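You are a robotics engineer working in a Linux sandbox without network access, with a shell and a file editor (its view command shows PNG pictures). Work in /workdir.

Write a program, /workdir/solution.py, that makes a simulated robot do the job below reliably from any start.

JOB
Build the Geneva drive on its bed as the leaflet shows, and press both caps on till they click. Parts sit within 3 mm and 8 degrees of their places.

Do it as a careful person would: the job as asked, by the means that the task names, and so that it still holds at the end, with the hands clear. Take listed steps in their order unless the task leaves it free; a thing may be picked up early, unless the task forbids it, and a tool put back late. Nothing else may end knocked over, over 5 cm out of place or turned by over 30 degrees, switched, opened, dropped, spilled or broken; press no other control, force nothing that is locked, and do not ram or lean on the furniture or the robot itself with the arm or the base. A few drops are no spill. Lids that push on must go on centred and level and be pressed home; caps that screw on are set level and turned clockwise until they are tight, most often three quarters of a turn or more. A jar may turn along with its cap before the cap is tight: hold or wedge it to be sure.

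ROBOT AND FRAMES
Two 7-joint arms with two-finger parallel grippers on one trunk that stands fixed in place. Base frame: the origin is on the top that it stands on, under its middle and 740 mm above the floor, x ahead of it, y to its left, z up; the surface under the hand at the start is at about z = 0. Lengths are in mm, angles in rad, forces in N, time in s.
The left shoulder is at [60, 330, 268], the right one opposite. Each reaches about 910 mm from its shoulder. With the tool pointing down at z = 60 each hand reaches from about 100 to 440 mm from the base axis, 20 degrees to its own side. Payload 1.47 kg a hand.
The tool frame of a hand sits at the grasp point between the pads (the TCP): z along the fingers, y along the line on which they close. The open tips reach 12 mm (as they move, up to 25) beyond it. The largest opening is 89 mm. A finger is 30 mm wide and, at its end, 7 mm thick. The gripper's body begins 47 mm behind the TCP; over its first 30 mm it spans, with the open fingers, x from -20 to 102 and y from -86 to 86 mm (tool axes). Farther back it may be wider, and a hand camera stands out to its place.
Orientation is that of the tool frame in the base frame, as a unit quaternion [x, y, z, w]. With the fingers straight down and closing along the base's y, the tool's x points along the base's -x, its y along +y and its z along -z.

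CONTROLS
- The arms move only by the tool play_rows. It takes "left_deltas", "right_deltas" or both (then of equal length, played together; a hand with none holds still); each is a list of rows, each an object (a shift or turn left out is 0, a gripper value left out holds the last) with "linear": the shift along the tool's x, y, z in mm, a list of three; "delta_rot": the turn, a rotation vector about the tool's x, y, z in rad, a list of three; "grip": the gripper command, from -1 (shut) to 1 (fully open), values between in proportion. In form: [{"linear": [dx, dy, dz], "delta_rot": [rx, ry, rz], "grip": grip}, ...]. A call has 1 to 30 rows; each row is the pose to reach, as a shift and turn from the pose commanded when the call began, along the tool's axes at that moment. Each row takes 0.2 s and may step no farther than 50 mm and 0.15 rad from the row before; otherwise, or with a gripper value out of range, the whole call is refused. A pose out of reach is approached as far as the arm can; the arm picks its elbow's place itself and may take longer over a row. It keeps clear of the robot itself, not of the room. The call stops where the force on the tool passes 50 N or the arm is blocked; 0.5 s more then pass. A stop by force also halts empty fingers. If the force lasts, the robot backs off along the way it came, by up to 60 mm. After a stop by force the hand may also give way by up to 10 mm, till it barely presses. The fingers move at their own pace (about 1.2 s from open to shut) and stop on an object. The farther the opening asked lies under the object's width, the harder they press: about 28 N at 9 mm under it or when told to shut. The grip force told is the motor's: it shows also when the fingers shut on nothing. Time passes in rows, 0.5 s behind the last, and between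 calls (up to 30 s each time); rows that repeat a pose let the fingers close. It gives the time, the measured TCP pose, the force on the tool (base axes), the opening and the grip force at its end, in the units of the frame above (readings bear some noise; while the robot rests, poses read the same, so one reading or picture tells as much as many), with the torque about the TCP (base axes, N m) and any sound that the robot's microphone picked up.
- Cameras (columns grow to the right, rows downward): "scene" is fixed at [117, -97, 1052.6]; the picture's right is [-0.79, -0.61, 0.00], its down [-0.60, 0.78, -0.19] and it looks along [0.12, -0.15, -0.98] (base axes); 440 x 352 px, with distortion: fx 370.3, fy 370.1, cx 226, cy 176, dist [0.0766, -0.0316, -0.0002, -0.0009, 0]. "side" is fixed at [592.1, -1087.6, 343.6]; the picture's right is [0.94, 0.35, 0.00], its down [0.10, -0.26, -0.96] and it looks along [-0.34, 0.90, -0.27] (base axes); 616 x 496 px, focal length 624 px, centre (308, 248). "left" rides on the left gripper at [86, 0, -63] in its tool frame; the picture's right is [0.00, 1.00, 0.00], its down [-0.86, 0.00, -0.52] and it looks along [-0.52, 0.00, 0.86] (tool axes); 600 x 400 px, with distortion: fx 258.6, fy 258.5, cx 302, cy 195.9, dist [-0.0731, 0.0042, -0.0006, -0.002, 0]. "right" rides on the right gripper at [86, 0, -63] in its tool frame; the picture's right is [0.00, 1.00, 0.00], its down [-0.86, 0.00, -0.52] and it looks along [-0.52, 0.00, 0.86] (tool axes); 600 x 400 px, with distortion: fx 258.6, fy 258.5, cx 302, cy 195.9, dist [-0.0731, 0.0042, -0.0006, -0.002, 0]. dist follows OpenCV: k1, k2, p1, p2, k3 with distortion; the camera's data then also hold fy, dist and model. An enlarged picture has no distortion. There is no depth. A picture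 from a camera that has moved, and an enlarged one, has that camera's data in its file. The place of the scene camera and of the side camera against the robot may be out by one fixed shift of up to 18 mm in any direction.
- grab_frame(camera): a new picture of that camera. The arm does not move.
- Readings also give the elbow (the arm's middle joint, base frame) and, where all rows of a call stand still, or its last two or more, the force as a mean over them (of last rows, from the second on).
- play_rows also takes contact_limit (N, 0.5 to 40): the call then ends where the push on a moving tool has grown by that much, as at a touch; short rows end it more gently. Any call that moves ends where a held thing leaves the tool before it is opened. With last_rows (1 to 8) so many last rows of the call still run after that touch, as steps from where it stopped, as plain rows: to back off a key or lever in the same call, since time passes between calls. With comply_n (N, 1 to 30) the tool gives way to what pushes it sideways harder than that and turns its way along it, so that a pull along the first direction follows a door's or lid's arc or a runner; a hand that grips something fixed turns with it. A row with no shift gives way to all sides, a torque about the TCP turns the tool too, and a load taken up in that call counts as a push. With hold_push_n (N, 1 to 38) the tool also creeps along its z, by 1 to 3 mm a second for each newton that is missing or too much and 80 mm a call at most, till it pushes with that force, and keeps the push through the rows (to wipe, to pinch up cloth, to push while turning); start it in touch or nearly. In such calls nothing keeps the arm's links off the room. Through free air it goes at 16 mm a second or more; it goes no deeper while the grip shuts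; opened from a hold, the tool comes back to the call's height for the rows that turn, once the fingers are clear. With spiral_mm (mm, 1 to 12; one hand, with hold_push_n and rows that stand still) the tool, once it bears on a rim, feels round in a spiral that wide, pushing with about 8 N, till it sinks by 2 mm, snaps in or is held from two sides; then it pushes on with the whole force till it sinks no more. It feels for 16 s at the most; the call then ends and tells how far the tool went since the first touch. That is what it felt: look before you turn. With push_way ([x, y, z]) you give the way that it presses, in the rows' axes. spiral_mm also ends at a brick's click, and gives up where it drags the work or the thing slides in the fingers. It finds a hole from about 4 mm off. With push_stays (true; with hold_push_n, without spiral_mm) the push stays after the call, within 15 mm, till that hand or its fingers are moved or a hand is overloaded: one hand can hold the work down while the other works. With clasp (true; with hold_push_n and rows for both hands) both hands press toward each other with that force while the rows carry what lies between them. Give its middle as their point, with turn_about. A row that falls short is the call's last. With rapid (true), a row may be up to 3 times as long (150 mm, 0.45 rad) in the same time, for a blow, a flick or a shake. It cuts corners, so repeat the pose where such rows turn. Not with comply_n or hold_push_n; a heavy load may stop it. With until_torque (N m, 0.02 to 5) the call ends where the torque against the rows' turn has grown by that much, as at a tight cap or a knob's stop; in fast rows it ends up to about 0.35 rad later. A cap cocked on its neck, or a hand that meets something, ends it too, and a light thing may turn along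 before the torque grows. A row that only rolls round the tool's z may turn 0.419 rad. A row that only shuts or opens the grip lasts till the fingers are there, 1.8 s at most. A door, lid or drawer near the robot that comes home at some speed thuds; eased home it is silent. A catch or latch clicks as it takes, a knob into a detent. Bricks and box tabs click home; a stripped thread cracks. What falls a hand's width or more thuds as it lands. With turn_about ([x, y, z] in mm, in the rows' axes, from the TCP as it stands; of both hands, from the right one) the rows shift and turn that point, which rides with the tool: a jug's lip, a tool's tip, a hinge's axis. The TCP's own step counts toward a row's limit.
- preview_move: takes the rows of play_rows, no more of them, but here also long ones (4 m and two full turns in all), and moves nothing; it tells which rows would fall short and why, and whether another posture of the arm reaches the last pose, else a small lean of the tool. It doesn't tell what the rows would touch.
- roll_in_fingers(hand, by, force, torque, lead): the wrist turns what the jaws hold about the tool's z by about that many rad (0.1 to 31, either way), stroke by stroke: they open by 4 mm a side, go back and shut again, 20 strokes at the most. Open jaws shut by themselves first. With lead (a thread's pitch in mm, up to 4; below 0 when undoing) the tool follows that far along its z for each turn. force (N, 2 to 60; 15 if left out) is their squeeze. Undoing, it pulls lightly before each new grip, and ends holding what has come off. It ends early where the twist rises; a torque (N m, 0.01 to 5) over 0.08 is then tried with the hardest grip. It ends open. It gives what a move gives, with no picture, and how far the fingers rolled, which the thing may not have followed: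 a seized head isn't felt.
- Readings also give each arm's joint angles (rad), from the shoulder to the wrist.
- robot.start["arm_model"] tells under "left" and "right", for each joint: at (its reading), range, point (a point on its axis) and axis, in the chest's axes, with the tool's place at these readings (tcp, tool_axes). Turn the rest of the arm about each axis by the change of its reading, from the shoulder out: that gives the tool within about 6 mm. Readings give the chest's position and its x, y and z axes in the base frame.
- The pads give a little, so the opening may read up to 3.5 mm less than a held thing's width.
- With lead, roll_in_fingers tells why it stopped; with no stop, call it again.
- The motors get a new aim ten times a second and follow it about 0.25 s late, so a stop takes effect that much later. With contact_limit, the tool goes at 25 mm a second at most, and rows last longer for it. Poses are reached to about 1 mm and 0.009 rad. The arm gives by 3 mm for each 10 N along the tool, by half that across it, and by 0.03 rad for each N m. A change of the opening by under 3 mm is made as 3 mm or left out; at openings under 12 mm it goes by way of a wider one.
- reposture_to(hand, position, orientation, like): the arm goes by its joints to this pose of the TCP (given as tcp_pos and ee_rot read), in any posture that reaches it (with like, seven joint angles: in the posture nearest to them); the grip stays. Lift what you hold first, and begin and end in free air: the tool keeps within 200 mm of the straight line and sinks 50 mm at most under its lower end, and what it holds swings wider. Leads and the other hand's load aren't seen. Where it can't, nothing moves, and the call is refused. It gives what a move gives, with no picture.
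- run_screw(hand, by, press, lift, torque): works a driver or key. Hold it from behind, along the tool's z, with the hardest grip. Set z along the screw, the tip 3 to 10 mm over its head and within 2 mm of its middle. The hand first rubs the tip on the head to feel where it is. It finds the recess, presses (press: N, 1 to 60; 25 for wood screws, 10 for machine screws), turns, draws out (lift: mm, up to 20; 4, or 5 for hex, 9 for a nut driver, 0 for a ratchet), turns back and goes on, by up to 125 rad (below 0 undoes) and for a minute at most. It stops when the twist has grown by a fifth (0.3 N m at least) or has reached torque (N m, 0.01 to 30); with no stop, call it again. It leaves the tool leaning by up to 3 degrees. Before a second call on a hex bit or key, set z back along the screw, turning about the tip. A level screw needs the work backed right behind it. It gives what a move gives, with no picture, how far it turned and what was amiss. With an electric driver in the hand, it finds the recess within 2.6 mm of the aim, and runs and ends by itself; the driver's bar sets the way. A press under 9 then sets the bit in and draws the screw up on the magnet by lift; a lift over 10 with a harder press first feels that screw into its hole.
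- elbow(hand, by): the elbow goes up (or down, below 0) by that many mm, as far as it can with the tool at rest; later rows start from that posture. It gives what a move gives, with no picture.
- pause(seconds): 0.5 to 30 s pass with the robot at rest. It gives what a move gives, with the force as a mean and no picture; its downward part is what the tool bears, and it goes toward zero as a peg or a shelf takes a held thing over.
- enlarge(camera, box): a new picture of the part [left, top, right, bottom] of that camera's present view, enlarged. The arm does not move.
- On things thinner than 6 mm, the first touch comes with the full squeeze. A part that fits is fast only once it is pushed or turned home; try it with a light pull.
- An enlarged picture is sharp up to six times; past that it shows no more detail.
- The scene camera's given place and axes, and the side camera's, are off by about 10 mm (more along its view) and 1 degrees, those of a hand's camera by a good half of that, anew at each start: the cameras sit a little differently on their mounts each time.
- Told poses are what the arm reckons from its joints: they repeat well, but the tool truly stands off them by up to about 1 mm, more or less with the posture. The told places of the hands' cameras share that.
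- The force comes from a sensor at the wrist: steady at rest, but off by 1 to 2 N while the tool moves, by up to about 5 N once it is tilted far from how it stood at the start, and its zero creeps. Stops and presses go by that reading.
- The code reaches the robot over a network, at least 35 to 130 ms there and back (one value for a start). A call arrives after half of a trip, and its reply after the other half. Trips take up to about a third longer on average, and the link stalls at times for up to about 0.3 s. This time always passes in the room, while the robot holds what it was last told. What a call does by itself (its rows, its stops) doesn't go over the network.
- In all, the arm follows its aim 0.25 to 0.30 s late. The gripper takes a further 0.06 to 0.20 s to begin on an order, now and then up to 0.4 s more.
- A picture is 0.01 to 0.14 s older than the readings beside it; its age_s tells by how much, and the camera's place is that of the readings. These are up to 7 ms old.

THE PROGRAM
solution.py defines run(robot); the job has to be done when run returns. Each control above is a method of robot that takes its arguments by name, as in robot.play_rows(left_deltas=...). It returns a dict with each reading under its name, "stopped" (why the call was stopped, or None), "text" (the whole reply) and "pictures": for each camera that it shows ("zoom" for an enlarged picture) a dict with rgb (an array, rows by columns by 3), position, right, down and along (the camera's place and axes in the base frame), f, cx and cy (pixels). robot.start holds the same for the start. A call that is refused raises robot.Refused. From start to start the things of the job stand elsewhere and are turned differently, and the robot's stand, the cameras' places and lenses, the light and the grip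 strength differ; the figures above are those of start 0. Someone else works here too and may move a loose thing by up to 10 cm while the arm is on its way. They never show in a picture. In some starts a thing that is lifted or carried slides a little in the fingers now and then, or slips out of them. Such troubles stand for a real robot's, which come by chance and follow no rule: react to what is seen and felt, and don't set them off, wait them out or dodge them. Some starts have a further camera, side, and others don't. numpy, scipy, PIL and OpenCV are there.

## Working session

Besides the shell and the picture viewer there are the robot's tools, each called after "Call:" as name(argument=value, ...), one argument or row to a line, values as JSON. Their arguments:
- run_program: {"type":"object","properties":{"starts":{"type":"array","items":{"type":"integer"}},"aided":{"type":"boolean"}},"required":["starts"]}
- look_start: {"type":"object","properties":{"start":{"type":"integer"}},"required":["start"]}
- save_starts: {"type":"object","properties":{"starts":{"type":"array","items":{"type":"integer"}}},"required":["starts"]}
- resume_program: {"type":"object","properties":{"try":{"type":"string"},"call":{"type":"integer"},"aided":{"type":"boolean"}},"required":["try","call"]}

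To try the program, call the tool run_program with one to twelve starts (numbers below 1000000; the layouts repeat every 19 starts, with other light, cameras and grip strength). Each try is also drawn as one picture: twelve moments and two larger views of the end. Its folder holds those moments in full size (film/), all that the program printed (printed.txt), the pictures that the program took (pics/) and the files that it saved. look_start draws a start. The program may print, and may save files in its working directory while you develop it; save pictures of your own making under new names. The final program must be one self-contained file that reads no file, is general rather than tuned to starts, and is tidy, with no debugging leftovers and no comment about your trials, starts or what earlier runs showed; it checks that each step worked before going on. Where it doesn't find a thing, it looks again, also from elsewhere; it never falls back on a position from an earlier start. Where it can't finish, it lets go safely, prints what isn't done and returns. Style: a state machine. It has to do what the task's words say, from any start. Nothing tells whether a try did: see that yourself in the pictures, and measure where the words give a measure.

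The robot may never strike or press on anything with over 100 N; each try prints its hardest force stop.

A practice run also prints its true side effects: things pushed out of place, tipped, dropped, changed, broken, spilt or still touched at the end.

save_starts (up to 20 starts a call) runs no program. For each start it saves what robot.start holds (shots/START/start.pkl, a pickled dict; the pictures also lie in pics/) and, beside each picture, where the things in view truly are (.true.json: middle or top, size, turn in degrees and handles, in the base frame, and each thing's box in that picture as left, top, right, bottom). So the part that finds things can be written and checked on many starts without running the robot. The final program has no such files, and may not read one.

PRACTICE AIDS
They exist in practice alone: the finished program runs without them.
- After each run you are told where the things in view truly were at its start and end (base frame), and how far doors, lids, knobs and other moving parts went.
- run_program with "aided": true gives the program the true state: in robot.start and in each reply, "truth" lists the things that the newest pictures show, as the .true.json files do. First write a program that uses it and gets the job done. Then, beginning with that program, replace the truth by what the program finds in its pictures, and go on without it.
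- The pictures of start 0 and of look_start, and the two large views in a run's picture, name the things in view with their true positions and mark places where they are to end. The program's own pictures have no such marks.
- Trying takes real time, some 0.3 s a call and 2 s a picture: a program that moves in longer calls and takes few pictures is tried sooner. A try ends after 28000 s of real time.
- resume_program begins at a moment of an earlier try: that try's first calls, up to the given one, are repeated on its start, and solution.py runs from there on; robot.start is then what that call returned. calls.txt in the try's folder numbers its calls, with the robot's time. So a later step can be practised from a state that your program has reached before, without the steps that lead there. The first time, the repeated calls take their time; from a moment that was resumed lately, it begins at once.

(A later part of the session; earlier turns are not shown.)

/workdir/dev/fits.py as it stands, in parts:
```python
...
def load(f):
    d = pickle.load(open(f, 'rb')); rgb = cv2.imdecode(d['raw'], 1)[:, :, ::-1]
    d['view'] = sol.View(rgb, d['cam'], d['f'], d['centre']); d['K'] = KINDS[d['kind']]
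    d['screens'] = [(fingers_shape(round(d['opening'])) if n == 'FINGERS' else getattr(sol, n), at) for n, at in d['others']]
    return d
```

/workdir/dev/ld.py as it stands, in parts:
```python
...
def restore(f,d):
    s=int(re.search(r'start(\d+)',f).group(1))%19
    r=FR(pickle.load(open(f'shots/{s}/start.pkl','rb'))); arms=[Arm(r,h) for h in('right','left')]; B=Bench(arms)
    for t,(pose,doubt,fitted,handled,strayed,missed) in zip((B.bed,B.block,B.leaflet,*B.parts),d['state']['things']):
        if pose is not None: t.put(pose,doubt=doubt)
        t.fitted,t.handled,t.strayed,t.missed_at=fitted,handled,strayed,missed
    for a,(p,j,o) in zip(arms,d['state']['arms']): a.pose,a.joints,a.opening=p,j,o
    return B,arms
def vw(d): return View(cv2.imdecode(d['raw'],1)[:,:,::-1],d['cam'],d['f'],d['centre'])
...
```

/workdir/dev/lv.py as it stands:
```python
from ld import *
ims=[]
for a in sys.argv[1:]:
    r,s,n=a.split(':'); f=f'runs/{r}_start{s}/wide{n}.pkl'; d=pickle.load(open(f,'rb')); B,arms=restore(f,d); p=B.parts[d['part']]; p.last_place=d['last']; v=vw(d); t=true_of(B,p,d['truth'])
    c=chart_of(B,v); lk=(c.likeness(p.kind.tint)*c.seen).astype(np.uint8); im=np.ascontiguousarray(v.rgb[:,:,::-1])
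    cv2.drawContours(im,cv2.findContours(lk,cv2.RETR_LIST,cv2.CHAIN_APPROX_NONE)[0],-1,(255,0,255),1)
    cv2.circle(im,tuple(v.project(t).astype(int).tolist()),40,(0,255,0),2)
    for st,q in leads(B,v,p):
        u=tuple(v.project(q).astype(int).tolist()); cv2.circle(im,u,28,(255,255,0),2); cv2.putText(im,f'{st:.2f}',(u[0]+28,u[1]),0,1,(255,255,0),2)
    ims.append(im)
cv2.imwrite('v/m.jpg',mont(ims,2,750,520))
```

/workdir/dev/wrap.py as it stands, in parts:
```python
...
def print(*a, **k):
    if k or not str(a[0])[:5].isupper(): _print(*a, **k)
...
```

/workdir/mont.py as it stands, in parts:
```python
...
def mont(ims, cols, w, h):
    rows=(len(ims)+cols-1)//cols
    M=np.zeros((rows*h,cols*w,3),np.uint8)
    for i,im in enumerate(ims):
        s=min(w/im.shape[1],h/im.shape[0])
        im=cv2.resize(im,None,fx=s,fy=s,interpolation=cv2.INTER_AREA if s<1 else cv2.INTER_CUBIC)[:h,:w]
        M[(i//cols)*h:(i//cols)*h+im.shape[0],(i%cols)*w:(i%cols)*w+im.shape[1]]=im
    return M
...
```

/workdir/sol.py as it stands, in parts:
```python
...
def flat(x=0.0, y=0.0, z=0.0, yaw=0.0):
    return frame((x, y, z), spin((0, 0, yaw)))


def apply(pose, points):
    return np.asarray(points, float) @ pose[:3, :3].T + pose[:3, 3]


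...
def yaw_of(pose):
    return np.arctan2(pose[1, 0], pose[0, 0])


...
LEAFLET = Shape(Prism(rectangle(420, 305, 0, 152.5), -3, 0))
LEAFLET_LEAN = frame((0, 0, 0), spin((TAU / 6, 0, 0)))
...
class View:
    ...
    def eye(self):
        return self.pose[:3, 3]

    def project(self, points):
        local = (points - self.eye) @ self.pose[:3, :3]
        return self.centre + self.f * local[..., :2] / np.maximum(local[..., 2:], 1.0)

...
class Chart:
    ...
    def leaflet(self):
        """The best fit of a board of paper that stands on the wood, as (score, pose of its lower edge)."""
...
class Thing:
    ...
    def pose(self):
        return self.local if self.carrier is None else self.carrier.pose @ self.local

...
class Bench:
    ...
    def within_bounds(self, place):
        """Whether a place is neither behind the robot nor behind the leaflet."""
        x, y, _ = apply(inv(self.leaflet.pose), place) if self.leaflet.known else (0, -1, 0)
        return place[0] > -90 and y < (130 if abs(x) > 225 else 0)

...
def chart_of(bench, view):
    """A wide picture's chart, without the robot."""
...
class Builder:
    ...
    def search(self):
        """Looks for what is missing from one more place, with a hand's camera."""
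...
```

```bash
cd /workdir; sed -n 1,175p src/40_bench.py
```

```text
# ------------------------------------------------------------------ what is known of the bench

# How far a thing's x, y, z and its turns about these may be off when it is looked at.
RESTING = (4, 4, 0.03, 0.0003, 0.0003, 0.1)
TUMBLED = (4, 4, 6, 0.2, 0.2, 0.2)
SETTLED = (1, 1, 1, 0.02, 0.02, 0.02)
FREE = (10, 10, 10, 0.04, 0.04, 0.06)
IN_HAND = (0.7, 0.7, 2, 0.04, 0.04, 0.02)
ON_POST = (1, 1, 0.03, 0.0003, 0.0003, 0.05)
SLIDING = (0.7, 0.7, 2, 0.005, 0.005, 0.05)

LOW = 23.0      # how high a part is carried where the bench is bare


class Thing:
    """A thing with its pose on what carries it: the bench (None), another thing, or an arm."""

    def __init__(self, kind, base=None, seat=None, depth=0.0):
        self.kind, self.shape = kind, kind.shape
        self.base, self.seat, self.depth = base, seat, depth    # where it belongs, and how far it slides on
        self.carrier, self.local, self.doubt = None, None, 0.0
        self.fitted = self.handled = self.strayed = False       # a strayed part may lie any way up
        self.last_place, self.missed_at, self.searches = None, [], 0

    @property
    def known(self):
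        return self.local is not None

    @property
    def pose(self):
        return self.local if self.carrier is None else self.carrier.pose @ self.local

    @property
    def middle(self):
        return apply(self.pose, self.shape.middle)

    @property
    def home(self):
        return self.base.pose @ self.seat

    @property
    def nominal(self):
        """Its home if what it sits on is turned just as the leaflet shows."""
        return self.base.nominal @ self.seat if self.base else self.pose

    @property
    def height(self):
        """How far it stands above its home."""
        return self.pose[2, 3] - self.home[2, 3]

    @property
    def threaded(self):
        """Whether it is on its post, pin or hexagon, or in its socket."""
        return norm(self.pose[:2, 3] - self.home[:2, 3]) < 4.5 and self.height < self.depth - 1 and self.pose[2, 2] > 0.99

    @property
    def askew(self):
        """How far it is turned from the way the leaflet shows."""
        return wrap(yaw_of(self.pose) - yaw_of(self.nominal), self.kind.period) if self.kind.period else 0.0

    @property
    def may_be_mistaken(self):
        """Whether it looks like another kind from afar, and hasn't been seen from near."""
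        return self.kind in LOOKALIKES and not self.handled and (self.doubt > 0 or not self.known)

    @property
    def slack(self):
        return SLIDING if self.threaded else RESTING

    def put(self, pose, carrier=None, doubt=0.0):
        self.carrier, self.doubt = carrier, doubt
        self.local = pose if carrier is None else inv(carrier.pose) @ pose

    def forget(self):
        self.last_place = self.last_place if self.strayed else self.middle
        self.carrier, self.local, self.fitted, self.strayed = None, None, False, True

    def misses(self, place):
        """How often it was looked for in vain at a place."""
        return sum(norm(place - other) < 24 for other in self.missed_at)

    def balls(self, margin):
        return np.c_[apply(self.pose, self.shape.cloud), np.full(len(self.shape.cloud), margin)]


class Bench:
    """The bed, the parts in the leaflet's order, and what else is in the arms' way."""

    def __init__(self, arms):
        self.arms = arms
        self.ground = [arm.linkage.shoulder[:2] for arm in arms]    # places that are known to be on the bench
        self.bed, self.block, self.leaflet = Thing(BED_KIND), Thing(BLOCK_KIND), Thing(LEAFLET_KIND)
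        crank = Thing(CRANK_KIND, self.bed, flat(CRANK_POST, 0, 23), 53)
        star = Thing(STAR_KIND, self.bed, flat(STAR_POST, 0, 32), 44)
        self.parts = [Thing(SHORT_KIND, self.bed, flat(CRANK_POST, 0, 15), 61),
                      Thing(TALL_KIND, self.bed, flat(STAR_POST, 0, 15), 61),
                      crank, Thing(ROLLER_KIND, crank, flat(-35, 0, 8), 12), star,
                      Thing(HANDLE_KIND, crank, flat(0, 0, 33), 10), Thing(DIAL_KIND, star, flat(0, 0, 24), 10),
                      Thing(POINTER_KIND, self.bed, flat(SOCKET, 0, 15), 15),
                      Thing(CAP_KIND, self.bed, flat(CRANK_POST, 0, 66.5), 9.5),
                      Thing(CAP_KIND, self.bed, flat(STAR_POST, 0, 66.5), 9.5)]

    def things(self, but=()):
        """The things whose places are known and that no hand holds."""
        return [thing for thing in (self.bed, self.block, *self.parts)
                if thing.known and thing is not self.held and thing not in but]

    @property
    def cruise(self):
        """The height above which nothing stands on the bench but the leaflet."""
        return max([76] + [apply(thing.pose, thing.shape.corners)[:, 2].max() for thing in self.things()]) + 12

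    @property
    def held(self):
        return next((part for part in self.parts if isinstance(part.carrier, Arm)), None)

    @property
    def main_arm(self):
        return min(self.arms, key=lambda arm: norm(arm.linkage.shoulder - self.bed.middle))

    def way_up(self, part, grasp, low=False):
        """The tool's poses from its grasp on a part to where the part is above everything or, if low, just free."""
        upward = part.depth + 3 if part.threaded or part.kind is POINTER_KIND else 3
        rise = max((0 if low else self.cruise) - part.shape.lowest(part.pose), LOW, upward + 14)
        return [part.pose @ grasp] + ascent(part.pose @ grasp, rise, upward)

    def within_bounds(self, place):
        """Whether a place is neither behind the robot nor behind the leaflet."""
        x, y, _ = apply(inv(self.leaflet.pose), place) if self.leaflet.known else (0, -1, 0)
        return place[0] > -90 and y < (130 if abs(x) > 225 else 0)

    def landing(self, place, eye):
        """Where the line from an eye to a place first meets a thing; else the place itself."""
        ray, offsets = unit(eye - place), np.vstack([thing.balls(0)[:, :3] for thing in self.things()]) - place
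        along = offsets @ ray
        return place + ray * along[norm(offsets - np.outer(along, ray), axis=1) < 9].max(initial=0)

    def other(self, arm):
        return self.arms[1 - self.arms.index(arm)]

    def fixtures(self, arm):
        """Balls round what is tall: the mast, the other arm and the leaflet."""
        balls = [MAST, self.other(arm).balls(STOWED)]
        if self.leaflet.known:
            face = apply(LEAFLET_LEAN, [(x, y, -6) for x in np.linspace(-205, 205, 22) for y in np.linspace(10, 300, 16)])
            rear = [(x, y, z) for x in np.linspace(-190, 190, 7) for y in range(170, 600, 70) for z in (50, 130, 210)]
            balls += [np.c_[apply(self.leaflet.pose, face), np.full(len(face), 14 + self.leaflet.doubt)],
                      np.c_[apply(self.leaflet.pose, rear), np.full(len(rear), 50 + self.leaflet.doubt)]]
        return np.vstack(balls)

    def room(self, arm, touching=(), without=(), leeway=0.0):
        """The space round an arm; it may come right up to the bed's things and to those in touching."""
        exact = [thing for thing in self.things() if thing.fitted or thing in touching or thing is self.bed and not thing.doubt]
        things = [thing.balls(0 if thing in exact else 2.5 - leeway + thing.doubt / 2) for thing in self.things(without)]
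        return Room(arm, self.other(arm), self.fixtures(arm) - (0, 0, 0, 2 * leeway), things, 12 - 3 * leeway)

    def free_places(self, part):
        """Poses for a part on bare patches well inside the bench, in easy reach of the arm that is nearest to the bed."""
        arm = self.main_arm
        places = np.vstack([arc(*arm.linkage.shoulder[:2], radius, -2, 2, 40 / radius) for radius in range(300, 600, 40)])
        ground = cv2.convexHull(np.float32(self.ground))
        inside = np.array([cv2.pointPolygonTest(ground, tuple(place), True) for place in places])
        solid = self.room(arm, without=[part]).solid
        solid = solid[solid[:, 2] < 250]
        clear = (cdist(places, solid[:, :2]) - solid[:, 3]).min(1) - part.shape.radius
        merit, away = np.minimum(clear, 90) + 0.5 * np.minimum(inside, 100), norm(places - part.middle[:2], axis=1)
        usable = np.flatnonzero((clear > 25) & (inside > -30))
        best = {k for weight in (0.3, 0.03) for k in usable[np.argsort((weight * away - merit)[usable])[:5]]}
        return [flat(*places[k], 0, yaw) for k in best for yaw in np.arange(8) * TAU / 8]


class Room:
    """Tells which poses an arm can take without touching anything."""
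```

```bash
cd /workdir; python3 dev/lv.py 049:305:081 049:305:082 049:305:083 049:305:084; grep -n "POSE\|Trouble" runs/049_start305/log.txt | cut -c1-170 | tail -50
```

```text
87: 126.5 #97 !! Trouble it is not where it was
103: 148.4 #117   POSE24 tall collar 0.83 at [ 523.9 -595.7    8.5] tilt 0 true [([524.0, -596.0, 9.0], 0)] 11.6s
139: 211.9 #155 !! Trouble stopped in row 9 (right hand): the held thing left the tool; the commanded pose is now the measured one
156: 233.9 #176   POSE33 crank wheel 0.72 at [  67.2 -199.7   21.5] tilt 0 true [([67.0, -200.0, 22.0], 0)] 24.1s
364: 546.8 #406 !! Trouble stopped in row 1 (right hand): the held thing left the tool; the commanded pose is now the measured one
386: 582.0 #428 !! Trouble the arm fell short
406: 616.5 #457   POSE75 short collar 0.75 at [138.6 180.7   4. ] tilt 0 true [([139.0, 181.0, 4.0], 0)] 8.2s
423: 644.4 #473 !! Trouble stopped in row 8 (right hand): the held thing left the tool; the commanded pose is now the measured one
437: 662.5 #488   POSE80 short collar 0.32 at [ 325.6 -316.9   42.7] tilt 90 true [([332.0, -274.0, 19.0], 0)] 7.9s
438: 662.5 #488 !! Trouble it is not where it was
512: 780.4 #587 !! Trouble it is nowhere to be seen
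537: 822.6 #614   POSE93 short collar 0.40 at [ 325.9 -315.8   57.2] tilt 89 true [([332.0, -274.0, 19.0], 0)] 9.4s
538: 822.6 #614 !! Trouble it is not where it was
587: 906.2 #684   POSE102 short collar 0.39 at [303.2   6.7  13.3] tilt 81 true [([332.0, -274.0, 19.0], 0)] 9.3s
588: 906.2 #684 !! Trouble it is not where it was
639: 991.6 #756   POSE111 short collar 0.42 at [292.9  45.8  13.2] tilt 85 true [([332.0, -274.0, 19.0], 0)] 8.7s
640: 991.6 #756 !! Trouble it is not where it was
739:1164.0 #886   POSE124 short collar 0.59 at [281.6  13.5  13.2] tilt 85 true [([332.0, -274.0, 19.0], 0)] 9.9s
743:1164.0 #886 !! Trouble there is no way to take it
758:1212.2 #905   POSE128 short collar 0.48 at [296.2   5.1  19.1] tilt 89 true [([332.0, -274.0, 19.0], 0)] 10.4s
759:1212.2 #905 !! Trouble it is not where it was
842:1353.7 #1013   POSE138 short collar 0.64 at [378.5 426.   49.5] tilt 84 true [([332.0, -274.0, 19.0], 0)] 2.7s
843:1353.7 #1013 !! Trouble it is not where it was
925:1494.0 #1121 !! Trouble the arm fell short
977:1577.7 #1194   POSE156 short collar 0.36 at [ 238.2 -124.4   13.4] tilt 79 true [([332.0, -274.0, 19.0], 0)] 11.8s
978:1577.7 #1194 !! Trouble it is not where it was
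1020:1657.4 #1255   POSE164 short collar 0.29 at [ 284.7 -118.4   28.3] tilt 89 true [([332.0, -274.0, 19.0], 0)] 12.8s
1021:1657.4 #1255 !! Trouble it is not where it was
1067:1739.9 #1320   POSE172 short collar 0.36 at [ 286.8 -109.9   33.6] tilt 76 true [([332.0, -274.0, 19.0], 0)] 8.6s
1068:1739.9 #1320 !! Trouble it is not where it was
1120:1828.2 #1393   POSE181 short collar 0.29 at [ 261.7 -104.3   52.4] tilt 89 true [([332.0, -274.0, 19.0], 0)] 10.2s
1121:1828.2 #1393 !! Trouble it is not where it was
1204:1979.0 #1505   POSE193 short collar 0.62 at [503.4 333.7 126. ] tilt 86 true [([332.0, -274.0, 19.0], 0)] 12.0s
1210:1995.8 #1509 !! Trouble it is not where it was
1226:2017.4 #1529   POSE198 short collar 0.49 at [501.3 315.8  34.4] tilt 77 true [([332.0, -274.0, 19.0], 0)] 10.5s
1227:2017.4 #1529 !! Trouble it is not where it was
1290:2125.4 #1609 !! Trouble it is not where it was
1338:2197.6 #1669 !! Trouble it is not where it was
1387:2271.6 #1730 !! Trouble it is not where it was
```

View /workdir/v/m.jpg

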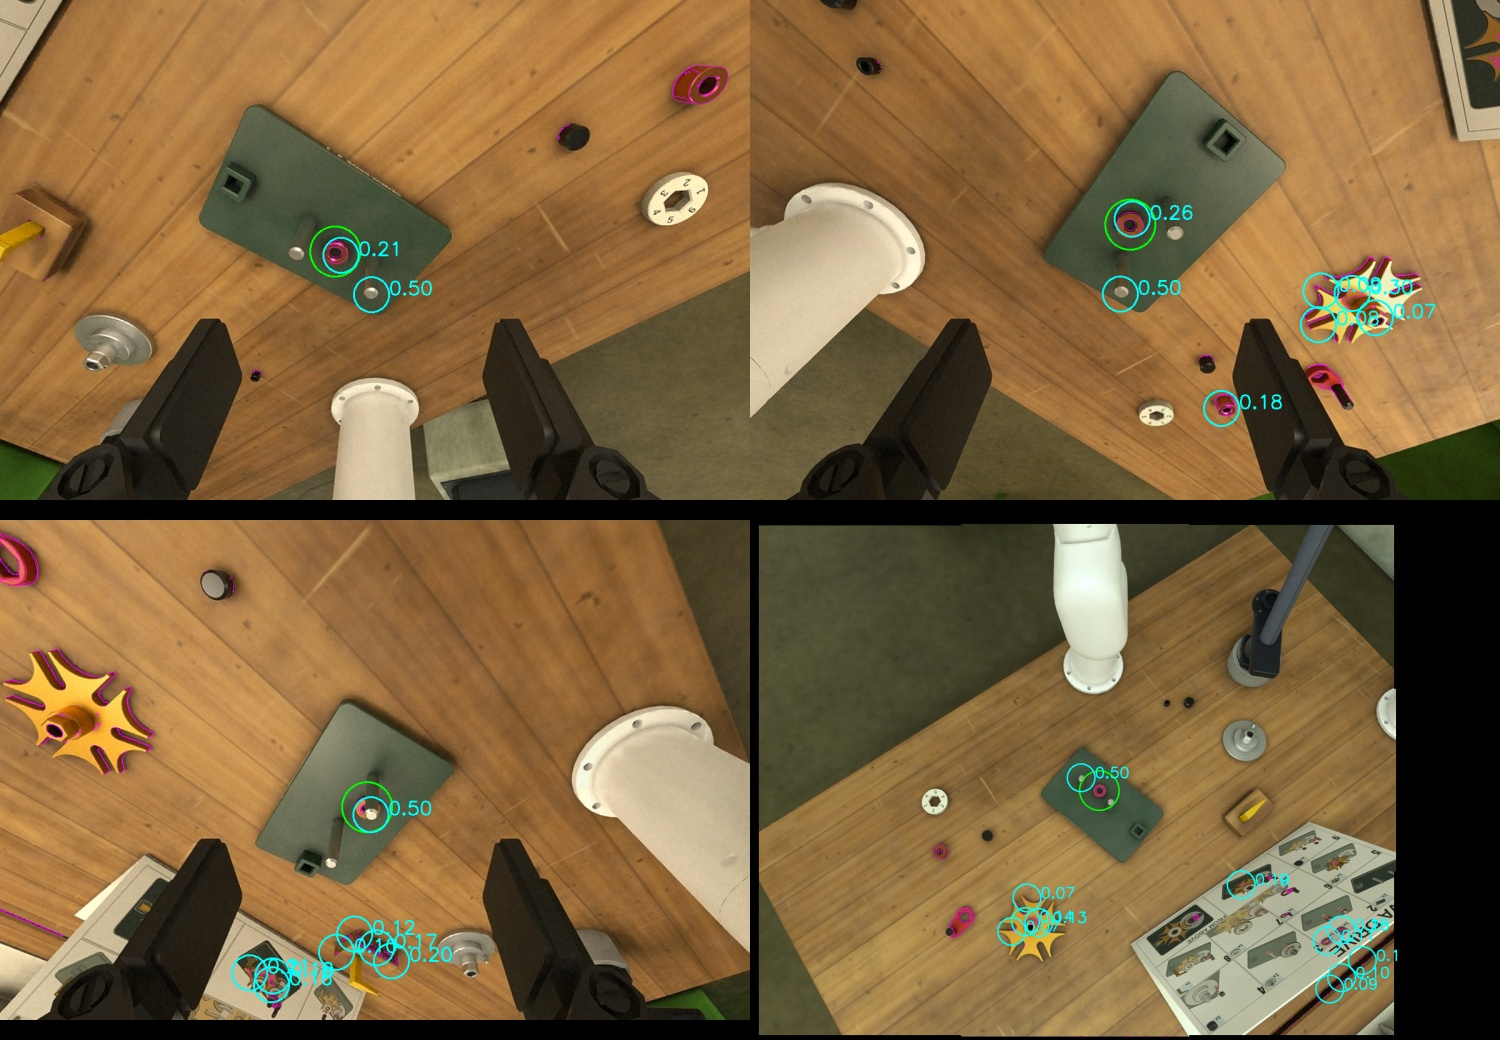

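```bash
cd /workdir; cat > dev/t1.py <<'E'
from ld import *
for n in ('021','030','071','081','084','094','103'):
    f=f'runs/049_start305/wide{n}.pkl'; d=pickle.load(open(f,'rb')); B,arms=restore(f,d)
    L=B.leaflet
    print(n, L.known and (L.pose[:2,3].round(), round(np.degrees(yaw_of(L.pose))), L.doubt), B.within_bounds(np.array([327,-267,15.])), [(t['name'],t['centre'],t.get('yaw')) for t in d['truth'] if 'leaf' in t['name']])
E
python3 dev/t1.py; grep -n "leaflet" runs/049_start305/log.txt | cut -c1-200 | head; cat dev/shuf.py
```

```text
021 (array([458., -14.]), -48, 8) True []
030 (array([458., -14.]), -48, 8) True []
071 (array([438., 250.]), -131, 6) False []
081 (array([438., 250.]), -131, 6) False [('leaflet', [534.0, 46.0, 133.0], -48.0)]
084 (array([438., 250.]), -131, 6) False []
094 (array([438., 250.]), -131, 6) False [('leaflet', [534.0, 46.0, 133.0], -48.0)]
103 (array([438., 250.]), -131, 6) False [('leaflet', [534.0, 46.0, 133.0], -48.0)]

# ======== shuffle harness
import os
START = int(os.getcwd().split("start")[-1]); RNG = np.random.default_rng(START)
FAMILY = np.array(REALXY[START % 19 not in (0, 1, 2, 3, 5, 6, 9, 12, 13, 14)], float) * (1, -1 if START % 19 == 10 else 1)
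class Shuffler(Builder):
    drag = None; target = None
    def clear(self, thing, pose, gap, others):
        B = self.bench; P = apply(pose, thing.shape.cloud)
        base = np.vstack([np.r_[a.linkage.shoulder[:2], 63] for a in self.arms] + [(0, 0, 45)])
        return all(cdist(P[:, :2], q[:, :2]).min() > gap for q in others) and (cdist(P[:, :2], base[:, :2]) - base[:, 2]).min() > 22 and apply(inv(B.leaflet.pose), P)[:, 1].max() < -18
    def choose(self):
        B = self.bench
        if not any(arm.calibrated for arm in self.arms): return Builder.choose(self)
        B.parts[7].fitted = B.parts[7].known
        if self.drag is None:
            self.drag = np.zeros(3)
            for _ in range(60):
                d = np.r_[FAMILY[RNG.integers(len(FAMILY)), 0] + RNG.normal(0, 30, 2) - B.bed.pose[:2, 3], 0]
                if 45 < norm(d) < 130 and all(self.clear(B.bed, shifted(B.bed.pose, d * s), 30, [B.block.balls(0)]) for s in (0.5, 1)): self.drag = d; break
        self.part = part = next((p for p in B.parts if not p.fitted), None)
        if part is None: return self.pull()
        if not part.known or part.strayed: return Builder.choose(self)
        arms = sorted(self.arms, key=lambda arm: (not arm.calibrated, arm is not self.arm)); planner = Planner(B, part, arms); self.plan = None
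        if part.pose[2, 2] < 0.9:
            self.plan = next(filter(None, planner.upright(Bench.free_places(B, part))), None)
        else:
            others = [t.balls(0) for t in B.things([part])] + [B.bed.balls(0)[:, :3] + self.drag * s + e for s in (0.5, 1) for e in ((8, 8, 0), (-8, -8, 0), (8, -8, 0), (-8, 8, 0))]
            tries = 0
            for _ in range(200):
                k = B.parts.index(part) if RNG.random() < 0.6 else RNG.integers(10)
                goal = flat(*FAMILY[RNG.integers(len(FAMILY)), k + 1] + RNG.normal(0, 18, 2), 0, RNG.uniform(0, TAU))
                if self.clear(part, goal, 22, others):
                    self.plan = next(filter(None, planner.to([goal @ flat(yaw=y) for y in np.arange(0, TAU, TAU / 12)] if not part.kind.period or part.kind.period < 2 else [goal @ flat(yaw=y) for y in (0, 0.5, -0.5)])), None); tries += 1
                    if self.plan or tries > 3: break
        if self.plan is None or self.troubles[part] > 6:
            part.fitted = True; return State.CHOOSE
        self.upright = part.pose[2, 2] > 0.9
        B.free_places = (lambda part: [flat(*apply(self.plan.goal, part.shape.middle)[:2])]) if self.upright and self.troubles[part] < 3 else (lambda part: Bench.free_places(B, part))
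        self.arm = self.plan.arm
        return State.APPROACH if self.arm.calibrated else State.CALIBRATE
    def set_down(self):
        if self.troubles[self.part] >= 2: self.bench.free_places = lambda part: Bench.free_places(self.bench, part)
        return Builder.set_down(self) if not self.upright else (Builder.set_down(self), self.mark())[1]
    def lay_down(self):
        self.left_at = flat(*self.part.pose[:2, 3], 0, yaw_of(self.part.pose)); Builder.lay_down(self)
    def mark(self):
        p = self.part; p.put(self.left_at); p.strayed, p.fitted = False, True
        return State.CHOOSE
    def pull(self):
        B = self.bench; arm = self.arm = B.main_arm; d, self.drag = self.drag, np.zeros(3); self.part = B.parts[0]
        if not d.any(): return State.FINISH
        at = apply(B.bed.pose, (STAR_POST, 0, 52)); room = B.room(arm, without=[B.bed])
        for tilt in (0, -0.2, 0.2, -0.4, 0.4):
            tool = frame(at, pointing_down(arm.linkage.polar(frame(at))[0], tilt))
            if all(room.reaches_easily(t) and room.gap(t, 30) > 5 for t in (tool, shifted(tool, d), shifted(tool, (0, 0, 70)), shifted(tool, d + (0, 0, 70)))):
                self.pilot.go(arm, shifted(tool, (0, 0, 70)), 30); arm.move(tool, 15, contact_limit=5); arm.grip(0)
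                arm.move(shifted(tool, d), 5); arm.grip(30); arm.lift(70, step=15); break
        return State.FINISH
    def recover(self):
        return State.FINISH if all(p.fitted for p in self.bench.parts) else Builder.recover(self)
_pressing = pressing_pose
def pressing_pose(room, top, yaw):
    global TILTS
    keep_, TILTS = TILTS, TILTS[FORCE_TILT * (START % 4):] + TILTS
    if START % 8 > 3: TILTS = tuple(t[::-1] for t in TILTS)
    r = _pressing(room, top, yaw); TILTS = keep_; log("  PRESSTILT", None if r is None else round(np.degrees(np.arccos(-r[2, 2].clip(-1, 1)))))
    return r
FORCE_TILT = 1
def run(robot):
    CTX["truth"] = robot.start.get("truth"); spy = Spy(robot)
    S = Shuffler(spy); state = State.SURVEY
    for _ in range(150):
        if state is State.FINISH or S.troubles[S.part] > 12: break
        state = S.step(state)
    S.step(State.FINISH)
    r = spy.pause(seconds=0.5); log("!! SHUFFLED")
    _print("new:", " ".join(f"{t['name'].split()[-1][:4]}{t['centre'][0]:.0f},{t['centre'][1]:.0f}" + (f"T{t['tilt']}" if t["tilt"] > 3 and t["name"] != "leaflet" else "") for t in robot.grab_frame(camera="scene")["truth"]))
    B = Builder(spy)
    for arm in B.arms: arm.read(r); arm.stowed = True
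    B.run(); log("END", time.process_time())
```

```bash
cd /workdir
ls runs/*/stock*.pkl | wc -l; ls runs/*/wide*.pkl | wc -l; grep -n "stock" dev/wrap.py; python3 - <<'E'
import json,glob
for s in range(19):
    for f in glob.glob(f'/workdir/shots/{s}/pics/*scene*.true.json'):
        T=json.load(open(f)); T=T if isinstance(T,list) else T.get('things',T)
        print(s,[(t.get('centre'),t.get('yaw')) for t in T if t['name']=='leaflet'])
E
```

```text
1658
1495
125:_take_stock = take_stock
126:def take_stock(bench, view, wanted, doubt):
127:    before = snapshot(bench); old = {t: t.local for t in wanted}; _take_stock(bench, view, wanted, doubt); wanted = [t for t in wanted if t.local is None or t.local is not old[t]]; CTX["n"] += 1; cv2.imwrite(f"fit{CTX['n']:03d}.jpg", np.clip(view.rgb, 0, 255).astype(np.uint8)[:, :, ::-1])
128:    pickle.dump(dict(**pack(view), truth=CTX["truth"], doubt=doubt, wanted=len(old), state=before), open(f"stock{CTX['n']:03d}.pkl", "wb"))
129:    log(f"  stock{CTX['n']}", "; ".join(t.kind.name + " " + (truth_err(t.kind, t.pose)[4:].replace(" tilt 0", "") or str(t.middle) if t.known else "MISSING " + str([(q["centre"], q["tilt"]) for q in CTX["truth"] or [] if q["name"] == NM[t.kind.name]])) for t in wanted))
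0 [([588.0, 12.0, 133.0], -46.0)]
1 [([534.0, 46.0, 133.0], -48.0)]
2 [([567.0, 63.0, 133.0], -47.0)]
3 [([584.0, 12.0, 133.0], -40.0)]
4 [([572.0, 329.0, 133.0], 0.0)]
5 [([551.0, 66.0, 133.0], -43.0)]
6 [([592.0, 1.0, 133.0], -47.0)]
7 [([571.0, 258.0, 133.0], -2.0)]
8 [([596.0, 324.0, 133.0], 7.0)]
9 [([523.0, 46.0, 133.0], -46.0)]
10 [([564.0, -280.0, 133.0], -179.0)]
11 [([612.0, 282.0, 133.0], -5.0)]
12 [([552.0, -7.0, 133.0], -46.0)]
13 [([517.0, 13.0, 133.0], -44.0)]
14 [([518.0, 98.0, 133.0], -48.0)]
15 [([374.0, 351.0, 133.0], 1.0)]
16 [([531.0, 342.0, 133.0], 3.0)]
17 [([605.0, 324.0, 133.0], 4.0)]
18 [([433.0, 346.0, 133.0], -2.0)]
```

```bash
cd /workdir; cat dev/wrap.py; grep -n "LEAFLET" src/15_parts.py
```

```text
# ======== dev wrapper
import pickle, time, traceback
np.set_printoptions(precision=1, suppress=True, linewidth=250)
LOG = open("log.txt", "w"); SHOTS = []; CTX = dict(clock=0, call=0, truth=None, state="", B=None, n=0)
_print = print
def print(*a, **k):
    if k or not str(a[0])[:5].isupper(): _print(*a, **k)
def log(*a): print(f"{CTX['clock']:6.1f} #{CTX['call']}", *a, file=LOG, flush=True)
NM = {'bed':'drive bed','star wheel':'star wheel','crank wheel':'crank wheel','dial':'index dial','handle':'crank handle','pointer':'dial pointer','tall collar':'tall collar','short collar':'short collar','cap':'post cap','roller':'pin roller'}
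KNOWN = ("clock", "text", "pictures", "stopped", "truth", "chest position", "chest axes")
T0 = time.time()
def guard():
    if CTX["clock"] > 3000 or CTX["call"] > 2500 or time.process_time() > 1500: log("GUARD"); raise SystemError("dev guard")
def rel():
    B = CTX["B"]; p = B.bench.held
    if not p or CTX["state"] not in ("insert", "release", "align"): return ""
    pose = B.arm.tool_pose(CTX["r"]) @ p.local; d = pose[:3, 3] - p.home[:3, 3]
    return f"rel {d @ pointing_down(yaw_of(B.arm.pose)) * (1, 1, -1)} {np.degrees(rotvec(pose @ inv(B.goal())))}"
class Spy:
    def __init__(s, r): s._r = r; s.start = r.start; s.Refused = r.Refused
    def __getattr__(s, name):
        f = getattr(s._r, name)
        def call(**k):
            r = f(**k); guard(); CTX["call"] += 1; CTX["r"] = r; CTX["clock"] = r.get("clock", CTX["clock"])
            if r.get("truth"): CTX["truth"] = r["truth"]
            if name == "enlarge": return r
            if name == "preview_move":
                if "fall short" in r["text"]: log("   PREV", r["text"][r["text"].find("("):][:150])
                return r
            h = k.get("hand") or ("left" if "left_deltas" in k else "right" if "right_deltas" in k else CTX["B"].arm.side)
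            rows = k.get(h + "_deltas", [])
            extra = {a: b for a, b in r.items() if a not in KNOWN and not a.startswith(("left_", "right_")) and "allow a turn" not in a}
            opts = {a: b for a, b in k.items() if "deltas" not in a and a not in ("hand", "position", "orientation", "like", "push_way")}
            g = lambda key: np.array(r.get(h + key, []))
            log("  ", name[:4], h[0], len(rows), np.array(rows[-1]["linear"]) if rows else "", opts or "", "p", g("_tcp_pos"), "F", g("_mean force") if h + "_mean force" in r else g("_ft_force"), "T", g("_ft_torque") * 100, "o", g("_opening"), f"q {g('_joint angles')[:6]}" if abs(g("_joint angles")[[2, 4]]).max() > 0.6 else "", (r.get("stopped") or "").replace("; the commanded pose is now the measured one", "").replace("the force on the tool changed by as much as was asked", "LIMIT"), {a: b for a, b in extra.items() if "stopped" not in a} or "", rel())
            return r
        return call
def truth_err(kind, pose):
    T = [t for t in CTX["truth"] or [] if t["name"] == NM.get(kind.name)]
    if not T: return ""
    m = apply(pose, kind.shape.middle); t = min(T, key=lambda t: norm(m - t["centre"]))
    dy = np.degrees(wrap(yaw_of(pose) - np.radians(t["yaw"]) - np.pi * (kind in (CRANK_KIND, HANDLE_KIND)), kind.period)) if kind.period else 0
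    return f"err {m - t['centre']} {dy:.1f} tilt {t['tilt']}"
def keep(view, kind, pose, p, sc, others, a, k):
    CTX["n"] += 1
    im = np.ascontiguousarray(np.clip(view.rgb, 0, 255).astype(np.uint8)[:, :, ::-1]); raw = cv2.imencode(".png", im)[1]
    for q in view.edges(kind.shape, p, 6, others)[1]: cv2.circle(im, tuple(np.round(q * 16).astype(int)), 14, (0, 255, 0), -1, cv2.LINE_AA, 4)
    cv2.putText(im, f"{CTX['n']} {CTX['state']} {kind.name} {sc:.2f}", (5, 22), 0, 0.75, (255, 255, 0), 2); cv2.imwrite(f"fit{CTX['n']:03d}.jpg", im)
    B = CTX["B"]
    pickle.dump(dict(raw=raw, cam=view.pose, f=view.f, centre=view.centre, kind=kind.name, start=pose, pose=p, args=a, kw=k, state=CTX["state"], truth=CTX["truth"], tool=B.arm.pose if B.arm else None, opening=B.arm.opening if B.arm else None,
                     others=[(next((n for n, v in globals().items() if v is s and n.isupper()), "FINGERS"), at) for s, at in others]), open(f"fit{CTX['n']:03d}.pkl", "wb"))
_match = match
def match(view, kind, pose, others, *a, **k):
    t = time.process_time(); sc, p = _match(view, kind, pose, others, *a, **k)
    log(f"  fit{CTX['n'] + 1} {kind.name} {sc:.2f} moved", apply(p, kind.shape.middle) - apply(pose, kind.shape.middle), np.degrees(rotvec(p @ inv(pose))), truth_err(kind, p), f"{time.process_time() - t:.1f}s")
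    keep(view, kind, pose, p, sc, others, a, k)
    return sc, p
_find_pose = find_pose
def tr(kind): return [(q["centre"], q["tilt"]) for q in CTX["truth"] or [] if q["name"] == NM[kind.name]]
def pack(view): return dict(raw=cv2.imencode(".jpg", np.ascontiguousarray(np.clip(view.rgb, 0, 255).astype(np.uint8)[:, :, ::-1]), [cv2.IMWRITE_JPEG_QUALITY, 98])[1], cam=view.pose, f=view.f, centre=view.centre)
def named(others): return [(next((n for n, v in globals().items() if v is s and n.isupper()), "FINGERS"), at) for s, at in others]
def find_pose(looks, kind, near, reach):
    place = apply(near, kind.shape.middle); t = time.process_time(); sc, p = _find_pose(looks, kind, near, reach)
    for view, others in looks: keep(view, kind, flat(*place - kind.shape.middle), p, sc, others, (reach,), {})
    pickle.dump(dict(last=CTX["n"], count=len(looks), place=place, reach=reach, kind=kind.name, truth=CTX["truth"]), open(f"exam{CTX['n']:03d}.pkl", "wb"))
    log(f"  POSE{CTX['n']} {kind.name} {sc:.2f}", "at", apply(p, kind.shape.middle), f"tilt {np.degrees(np.arccos(p[2, 2].clip(-1, 1))):.0f}", "true", tr(kind), f"{time.process_time() - t:.1f}s")
    return sc, p
_leads = leads
def leads(bench, view, part):
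    r = _leads(bench, view, part); log(f"  LEADS{CTX['n']}", part.kind.name, "last", part.last_place[:2].round(), " ".join(f"{s:.2f}{p[:2].round()}" for s, p in r), "true", tr(part.kind))
    pickle.dump(dict(**pack(view), truth=CTX["truth"], part=bench.parts.index(part), last=part.last_place, state=snapshot(bench)), open(f"wide{CTX['n']:03d}.pkl", "wb"))
    return r
def snapshot(bench):
    return dict(things=[(t.pose if t.known else None, t.doubt, t.fitted, t.handled, t.strayed, t.missed_at) for t in (bench.bed, bench.block, bench.leaflet, *bench.parts)], arms=[(a.pose, a.joints, a.opening) for a in bench.arms])
_plan = Planner.plan
def plan(self):
    t = time.process_time(); r = _plan(self)
    if r is None or not r.final:
        log("  PLAN", None if r is None else f"stage pick tilt {np.degrees(np.arccos(-(self.part.pose @ r.grasp)[2, 2].clip(-1, 1))):.0f} end tilt {np.degrees(np.arccos(-(r.goal @ r.grasp)[2, 2].clip(-1, 1))):.0f} part {np.degrees(np.arccos(r.goal[2, 2].clip(-1, 1))):.0f}", f"{time.process_time() - t:.1f}s")
        pickle.dump(dict(part=self.bench.parts.index(self.part), state=snapshot(self.bench)), open(f"plan{CTX['call']:04d}.pkl", "wb"))
    return r
Planner.plan = plan
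DROPS = 0
if DROPS:
    MOST_STEPS = 900
    _carry = Builder.carry; DONE = set()
    def carry(self):
        part, arm = self.part, self.arm
        rng = np.random.default_rng([int(abs(self.bench.bed.pose[0, 3]) * 100), self.bench.parts.index(part)])
        if part in DONE or rng.random() > DROPS * (2 if part.kind in (POINTER_KIND, CAP_KIND, HANDLE_KIND) else 0.7): return _carry(self)
        DONE.add(part)
        goal = self.tool_for(self.goal(), self.bench.cruise + 10 - part.home[2, 3])
        way = next(self.bench.room(arm).routes(goal, arm.opening, part), [])
        share = rng.choice([0, rng.random()])
        arm.play(way[:int(len(way) * share)])
        big = part.kind in (STAR_KIND, CRANK_KIND, DIAL_KIND)
        tilt = rng.uniform(0, 0.3 if big else 0.8); a = rng.uniform(0, TAU)
        to = nudged(arm.pose, np.r_[0, 0, 10, tilt * np.cos(a), tilt * np.sin(a), 0], part.middle)
        if self.bench.room(arm).gap(to, arm.opening + 10, part) > 3 and self.bench.room(arm).reaches(to): arm.move(to)
        arm.grip(arm.opening + 14); log("  DROP", part.kind.name, f"{share:.2f} {tilt:.2f}", part.middle)
        raise Trouble("dropped for a test")
    Builder.carry = carry
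DIALTEST = 0
if DIALTEST:
    import os
    MODE = int(os.getcwd().split("start")[-1]) % 2; FL = dict(done=False)
    _figures = figures_seen; _carry2 = Builder.carry
    def figures_seen(view, pose):
        if any(t[1] > 170 for t in tr(DIAL_KIND)): FL["done"] = True
        return _figures(view, pose) * (-1 if MODE == 0 and not FL["done"] else 1)
    def carry(self):
        part, arm = self.part, self.arm
        if MODE == 0 or part.kind is not DIAL_KIND or FL.get("dropped"): return _carry2(self)
        FL["dropped"] = True; rng = np.random.default_rng(int(abs(self.bench.bed.pose[0, 3]) * 100))
        self.pilot.rise(arm); a = rng.uniform(0, TAU)
        self.pilot.travel(arm, shifted(self.tool_for(self.goal(), self.bench.cruise + 10 - part.home[2, 3]), rng.uniform(12, 45) * np.array([np.cos(a), np.sin(a), 0])))
        arm.grip(arm.opening + 14); log("  DROP", part.kind.name, part.middle)
        raise Trouble("dropped for a test")
    Builder.carry = carry
_fit_mount = fit_mount
def fit_mount(*a):
    r = _fit_mount(*a); log("  mount", r[0][:3, 3], np.degrees(rotvec(r[0])), "misfit", r[2], truth_err(BED_KIND, r[1])); return r
_take_stock = take_stock
def take_stock(bench, view, wanted, doubt):
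    before = snapshot(bench); old = {t: t.local for t in wanted}; _take_stock(bench, view, wanted, doubt); wanted = [t for t in wanted if t.local is None or t.local is not old[t]]; CTX["n"] += 1; cv2.imwrite(f"fit{CTX['n']:03d}.jpg", np.clip(view.rgb, 0, 255).astype(np.uint8)[:, :, ::-1])
    pickle.dump(dict(**pack(view), truth=CTX["truth"], doubt=doubt, wanted=len(old), state=before), open(f"stock{CTX['n']:03d}.pkl", "wb"))
    log(f"  stock{CTX['n']}", "; ".join(t.kind.name + " " + (truth_err(t.kind, t.pose)[4:].replace(" tilt 0", "") or str(t.middle) if t.known else "MISSING " + str([(q["centre"], q["tilt"]) for q in CTX["truth"] or [] if q["name"] == NM[t.kind.name]])) for t in wanted))
def traced(name):
    f = getattr(Builder, name)
    def g(self):
        CTX["state"] = name; CTX["B"] = self
        extra = ""
        if name == "approach": extra = f"{self.plan.arm.side} pick {self.plan.arm.linkage.polar(self.part.pose @ self.plan.grasp)[[1, 3, 5]] * (1, 57.3, 57.3)} place {self.plan.arm.linkage.polar(self.plan.goal @ self.plan.grasp)[[1, 3]] * (1, 57.3)}"
        log(name.upper(), self.part.kind.name if self.part else "", extra)
        try: return f(self)
        except Exception as e: log("!!", type(e).__name__, e); raise
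    setattr(Builder, name, g)
for s in State:
    traced(s.name.lower())
_run = run
def run(robot):
    CTX["truth"] = robot.start.get("truth"); _run(Spy(robot)); log("END", time.process_time())
44:LEAFLET = Shape(Prism(rectangle(420, 305, 0, 152.5), -3, 0))
45:LEAFLET_LEAN = frame((0, 0, 0), spin((TAU / 6, 0, 0)))
```

```bash
cd /workdir; cat > dev/lf.py <<'E'
# leaflet fit regression on stockNNN.pkl
from ld import *
import json
TRUE={}
for s in range(19):
    for f in glob.glob(f'shots/{s}/pics/*scene*.true.json'):
        T=json.load(open(f)); T=T if isinstance(T,list) else T.get('things',T)
        t=[t for t in T if t['name']=='leaflet'][0]; TRUE[s]=flat(*t['centre'][:2],0,np.radians(t['yaw']))@flat(0,-76.25)
def err(s,pose):
    d=inv(TRUE[s])@pose; return np.array([d[0,3],d[1,3],np.degrees(yaw_of(d))])
def one(f):
    d=pickle.load(open(f,'rb')); B,arms=restore(f,d); v=vw(d); s=int(re.search(r'start(\d+)',f).group(1))%19
    c=chart_of(B,v); sc,pose=c.leaflet()
    return f,v.eye[2]>900,d['doubt'],sc,err(s,pose),(err(s,B.leaflet.pose),B.leaflet.doubt) if B.leaflet.known else None
if __name__=='__main__':
    fs=[]; seen=Counter()
    for f in sorted(glob.glob('runs/*/stock*.pkl'),reverse=True):
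        d=pickle.load(open(f,'rb')); s=int(re.search(r'start(\d+)',f).group(1))
        key=(s if d['cam'][2,3]>900 else s%19,d['doubt'],tuple((d['cam'][:3,3]/40).round()),tuple((d['cam'][:3,2]*3).round())); seen[key]+=1
        if seen[key]==1: fs.append(f)
    print(len(fs),flush=True)
    R=Pool(2).map(one,fs,8); pickle.dump(R,open('/tmp/lf.pkl','wb'))
E
time timeout 570 python3 dev/lf.py
```

```text
613
real	2m2.428s
user	3m48.855s
sys	0m10.911s
```

```bash
cd /workdir; cat > dev/lf2.py <<'E'
import pickle,numpy as np
np.set_printoptions(precision=2,suppress=True,linewidth=200)
R=pickle.load(open('/tmp/lf.pkl','rb'))
for scene,doubts in ((1,(35,)),(1,(4,)),(0,(25,)),(0,(2,4))):
    S=[r for r in R if r[1]==scene and r[2] in doubts]
    if not S: continue
    sc=np.array([r[3] for r in S]); E=np.array([r[4] for r in S]); good=(abs(E)<(70,60,12)).all(1); acc=sc>1.1
    print('scene' if scene else 'hand',doubts,len(S),'accepted',acc.sum(),'acc&bad',(acc&~good).sum(),'good&rej',(good&~acc).sum())
    if (good&acc).any(): print('  good score pct',np.percentile(sc[good],[0,5,25,50,100]),'err mean',E[good&acc].mean(0),'sd',E[good&acc].std(0),'min',E[good&acc].min(0),'max',E[good&acc].max(0))
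    if (~good).any(): print('  bad score pct',np.percentile(sc[~good],[50,75,90,100]))
    print('  ',[(r[0][5:-4].replace('_start',':').replace('/stock',':'),round(r[3],2),r[4].round().tolist()) for r,a,g in zip(S,acc,good) if a and not g or scene and not a][:14])
print('held wrong:',sorted({r[0].split('/')[1] for r in R if r[5] and not (abs(r[5][0])<(70,60,12)).all()}))
E
python3 dev/lf2.py
```

```text
scene (35,) 95 accepted 95 acc&bad 2 good&rej 0
  good score pct [1.25 1.6  1.71 1.8  1.96] err mean [  1.67 -18.68  -0.05] sd [15.8  12.74  1.06] min [-35.24 -50.75  -4.31] max [35.76 17.25  4.27]
  bad score pct [1.52 1.69 1.8  1.87]
   [('041:158:001', np.float32(1.17), [-240.0, 78.0, -70.0]), ('036:150:001', np.float32(1.87), [-25.0, -64.0, -1.0])]
scene (4,) 98 accepted 98 acc&bad 1 good&rej 0
  good score pct [1.49 1.62 1.71 1.8  1.96] err mean [ -0.39 -22.08  -0.05] sd [6.45 2.55 0.62] min [-11.69 -30.12  -1.44] max [ 13.95 -16.41   1.58]
  bad score pct [1.87 1.87 1.87 1.87]
   [('049:305:211', np.float32(1.87), [74.0, -98.0, 11.0])]
hand (25,) 38 accepted 22 acc&bad 5 good&rej 1
  good score pct [1.04 1.11 1.16 1.24 1.82] err mean [-12.61 -21.09  -0.48] sd [25.39  7.71  1.32] min [-69.96 -29.18  -3.75] max [16.63 -1.69  2.  ]
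  bad score pct [0.92 1.07 1.17 1.31]
   [('049:305:215', np.float32(1.17), [18.0, -107.0, 10.0]), ('049:305:214', np.float32(1.12), [-6.0, 76.0, -169.0]), ('028:55:030', np.float32(1.31), [-382.0, 442.0, -144.0]), ('028:55:029', np.float32(1.1), [-95.0, -31.0, -2.0]), ('028:50:074', np.float32(1.18), [-119.0, -34.0, -3.0])]
hand (2, 4) 381 accepted 89 acc&bad 29 good&rej 55
  good score pct [0.74 0.78 1.   1.12 1.72] err mean [ -6.01 -22.43  -0.61] sd [16.29  2.75  1.43] min [-60.08 -30.48  -4.89] max [ 33.28 -14.75   1.98]
  bad score pct [0.79 0.91 1.14 1.52]
   [('049:305:213', np.float32(1.3), [24.0, -112.0, 8.0]), ('049:305:212', np.float32(1.35), [43.0, -103.0, 9.0]), ('049:305:200', np.float32(1.37), [35.0, 325.0, 3.0]), ('049:305:184', np.float32(1.21), [-236.0, -72.0, -28.0]), ('049:305:071', np.float32(1.26), [-216.0, 141.0, -83.0]), ('043:176:149', np.float32(1.22), [-84.0, -29.0, -13.0]), ('043:176:136', np.float32(1.22), [-81.0, -26.0, -13.0]), ('043:176:037', np.float32(1.23), [-84.0, -29.0, -13.0]), ('035:135:009', np.float32(1.13), [31.0, -85.0, -1.0]), ('029:101:110', np.float32(1.35), [-89.0, -24.0, -5.0]), ('028:51:243', np.float32(1.19), [191.0, -22.0, 27.0]), ('028:51:236', np.float32(1.12), [242.0, 6.0, 27.0]), ('028:50:069', np.float32(1.15), [-105.0, -14.0, -5.0]), ('028:49:163', np.float32(1.52), [-118.0, 480.0, -173.0])]
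held wrong: ['024_start44', '028_start42', '028_start45', '036_start150', '041_start158', '049_start305']
```

```bash
cd /workdir; cat > dev/lf3.py <<'E'
from lf import *
ims=[]
for a in sys.argv[1:]:
    r,s,n=a.split(':'); f=f'runs/{r}_start{s}/stock{n}.pkl'; d=pickle.load(open(f,'rb')); B,arms=restore(f,d); v=vw(d); c=chart_of(B,v); sc,pose=c.leaflet()
    im=np.ascontiguousarray(v.rgb[:,:,::-1]); pap=((c.tint[...,0]<-0.15)&(c.tint[...,2]>-0.1))
    m=im.copy(); m[pap]=(255,0,255); m[c.seen==0]//=3
    for P,col in((pose,(0,0,255)),(TRUE[int(s)%19],(0,255,0))):
        cv2.polylines(im,[cv2.convexHull(v.project(apply(P@LEAFLET_LEAN,LEAFLET.corners)).astype(np.int32))],True,col,3)
    print(a,sc,err(int(s)%19,pose)); ims+=[im,m]
cv2.imwrite('v/m.jpg',mont(ims,2,620,496))
E
python3 - <<'E'
import pickle
R=pickle.load(open('/tmp/lf.pkl','rb'))
print([(r[0][5:],round(float(r[3]),2),r[4].round().tolist()) for r in sorted([r for r in R if r[1]],key=lambda r:r[3])[:8]])
E
ls runs/041_start158/stock*; python3 dev/lf3.py 041:158:001 036:150:001
```

```text
[('041_start158/stock001.pkl', 1.17, [-240.0, 78.0, -70.0]), ('029_start106/stock001.pkl', 1.25, [-35.0, -11.0, -2.0]), ('036_start146/stock001.pkl', 1.31, [-19.0, -30.0, -4.0]), ('036_start146/stock008.pkl', 1.49, [1.0, -21.0, -1.0]), ('024_start38/stock144.pkl', 1.49, [-4.0, -23.0, -0.0]), ('024_start38/stock001.pkl', 1.52, [36.0, -28.0, -0.0]), ('035_start134/stock001.pkl', 1.52, [1.0, -6.0, 4.0]), ('036_start145/stock008.pkl', 1.55, [8.0, -23.0, -0.0])]
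runs/041_start158/stock001.pkl
runs/041_start158/stock008.pkl
runs/041_start158/stock044.pkl
041:158:001 1.1724182 [-239.93   78.48  -70.07]
036:150:001 1.8681613 [-24.87 -64.36  -0.56]
```

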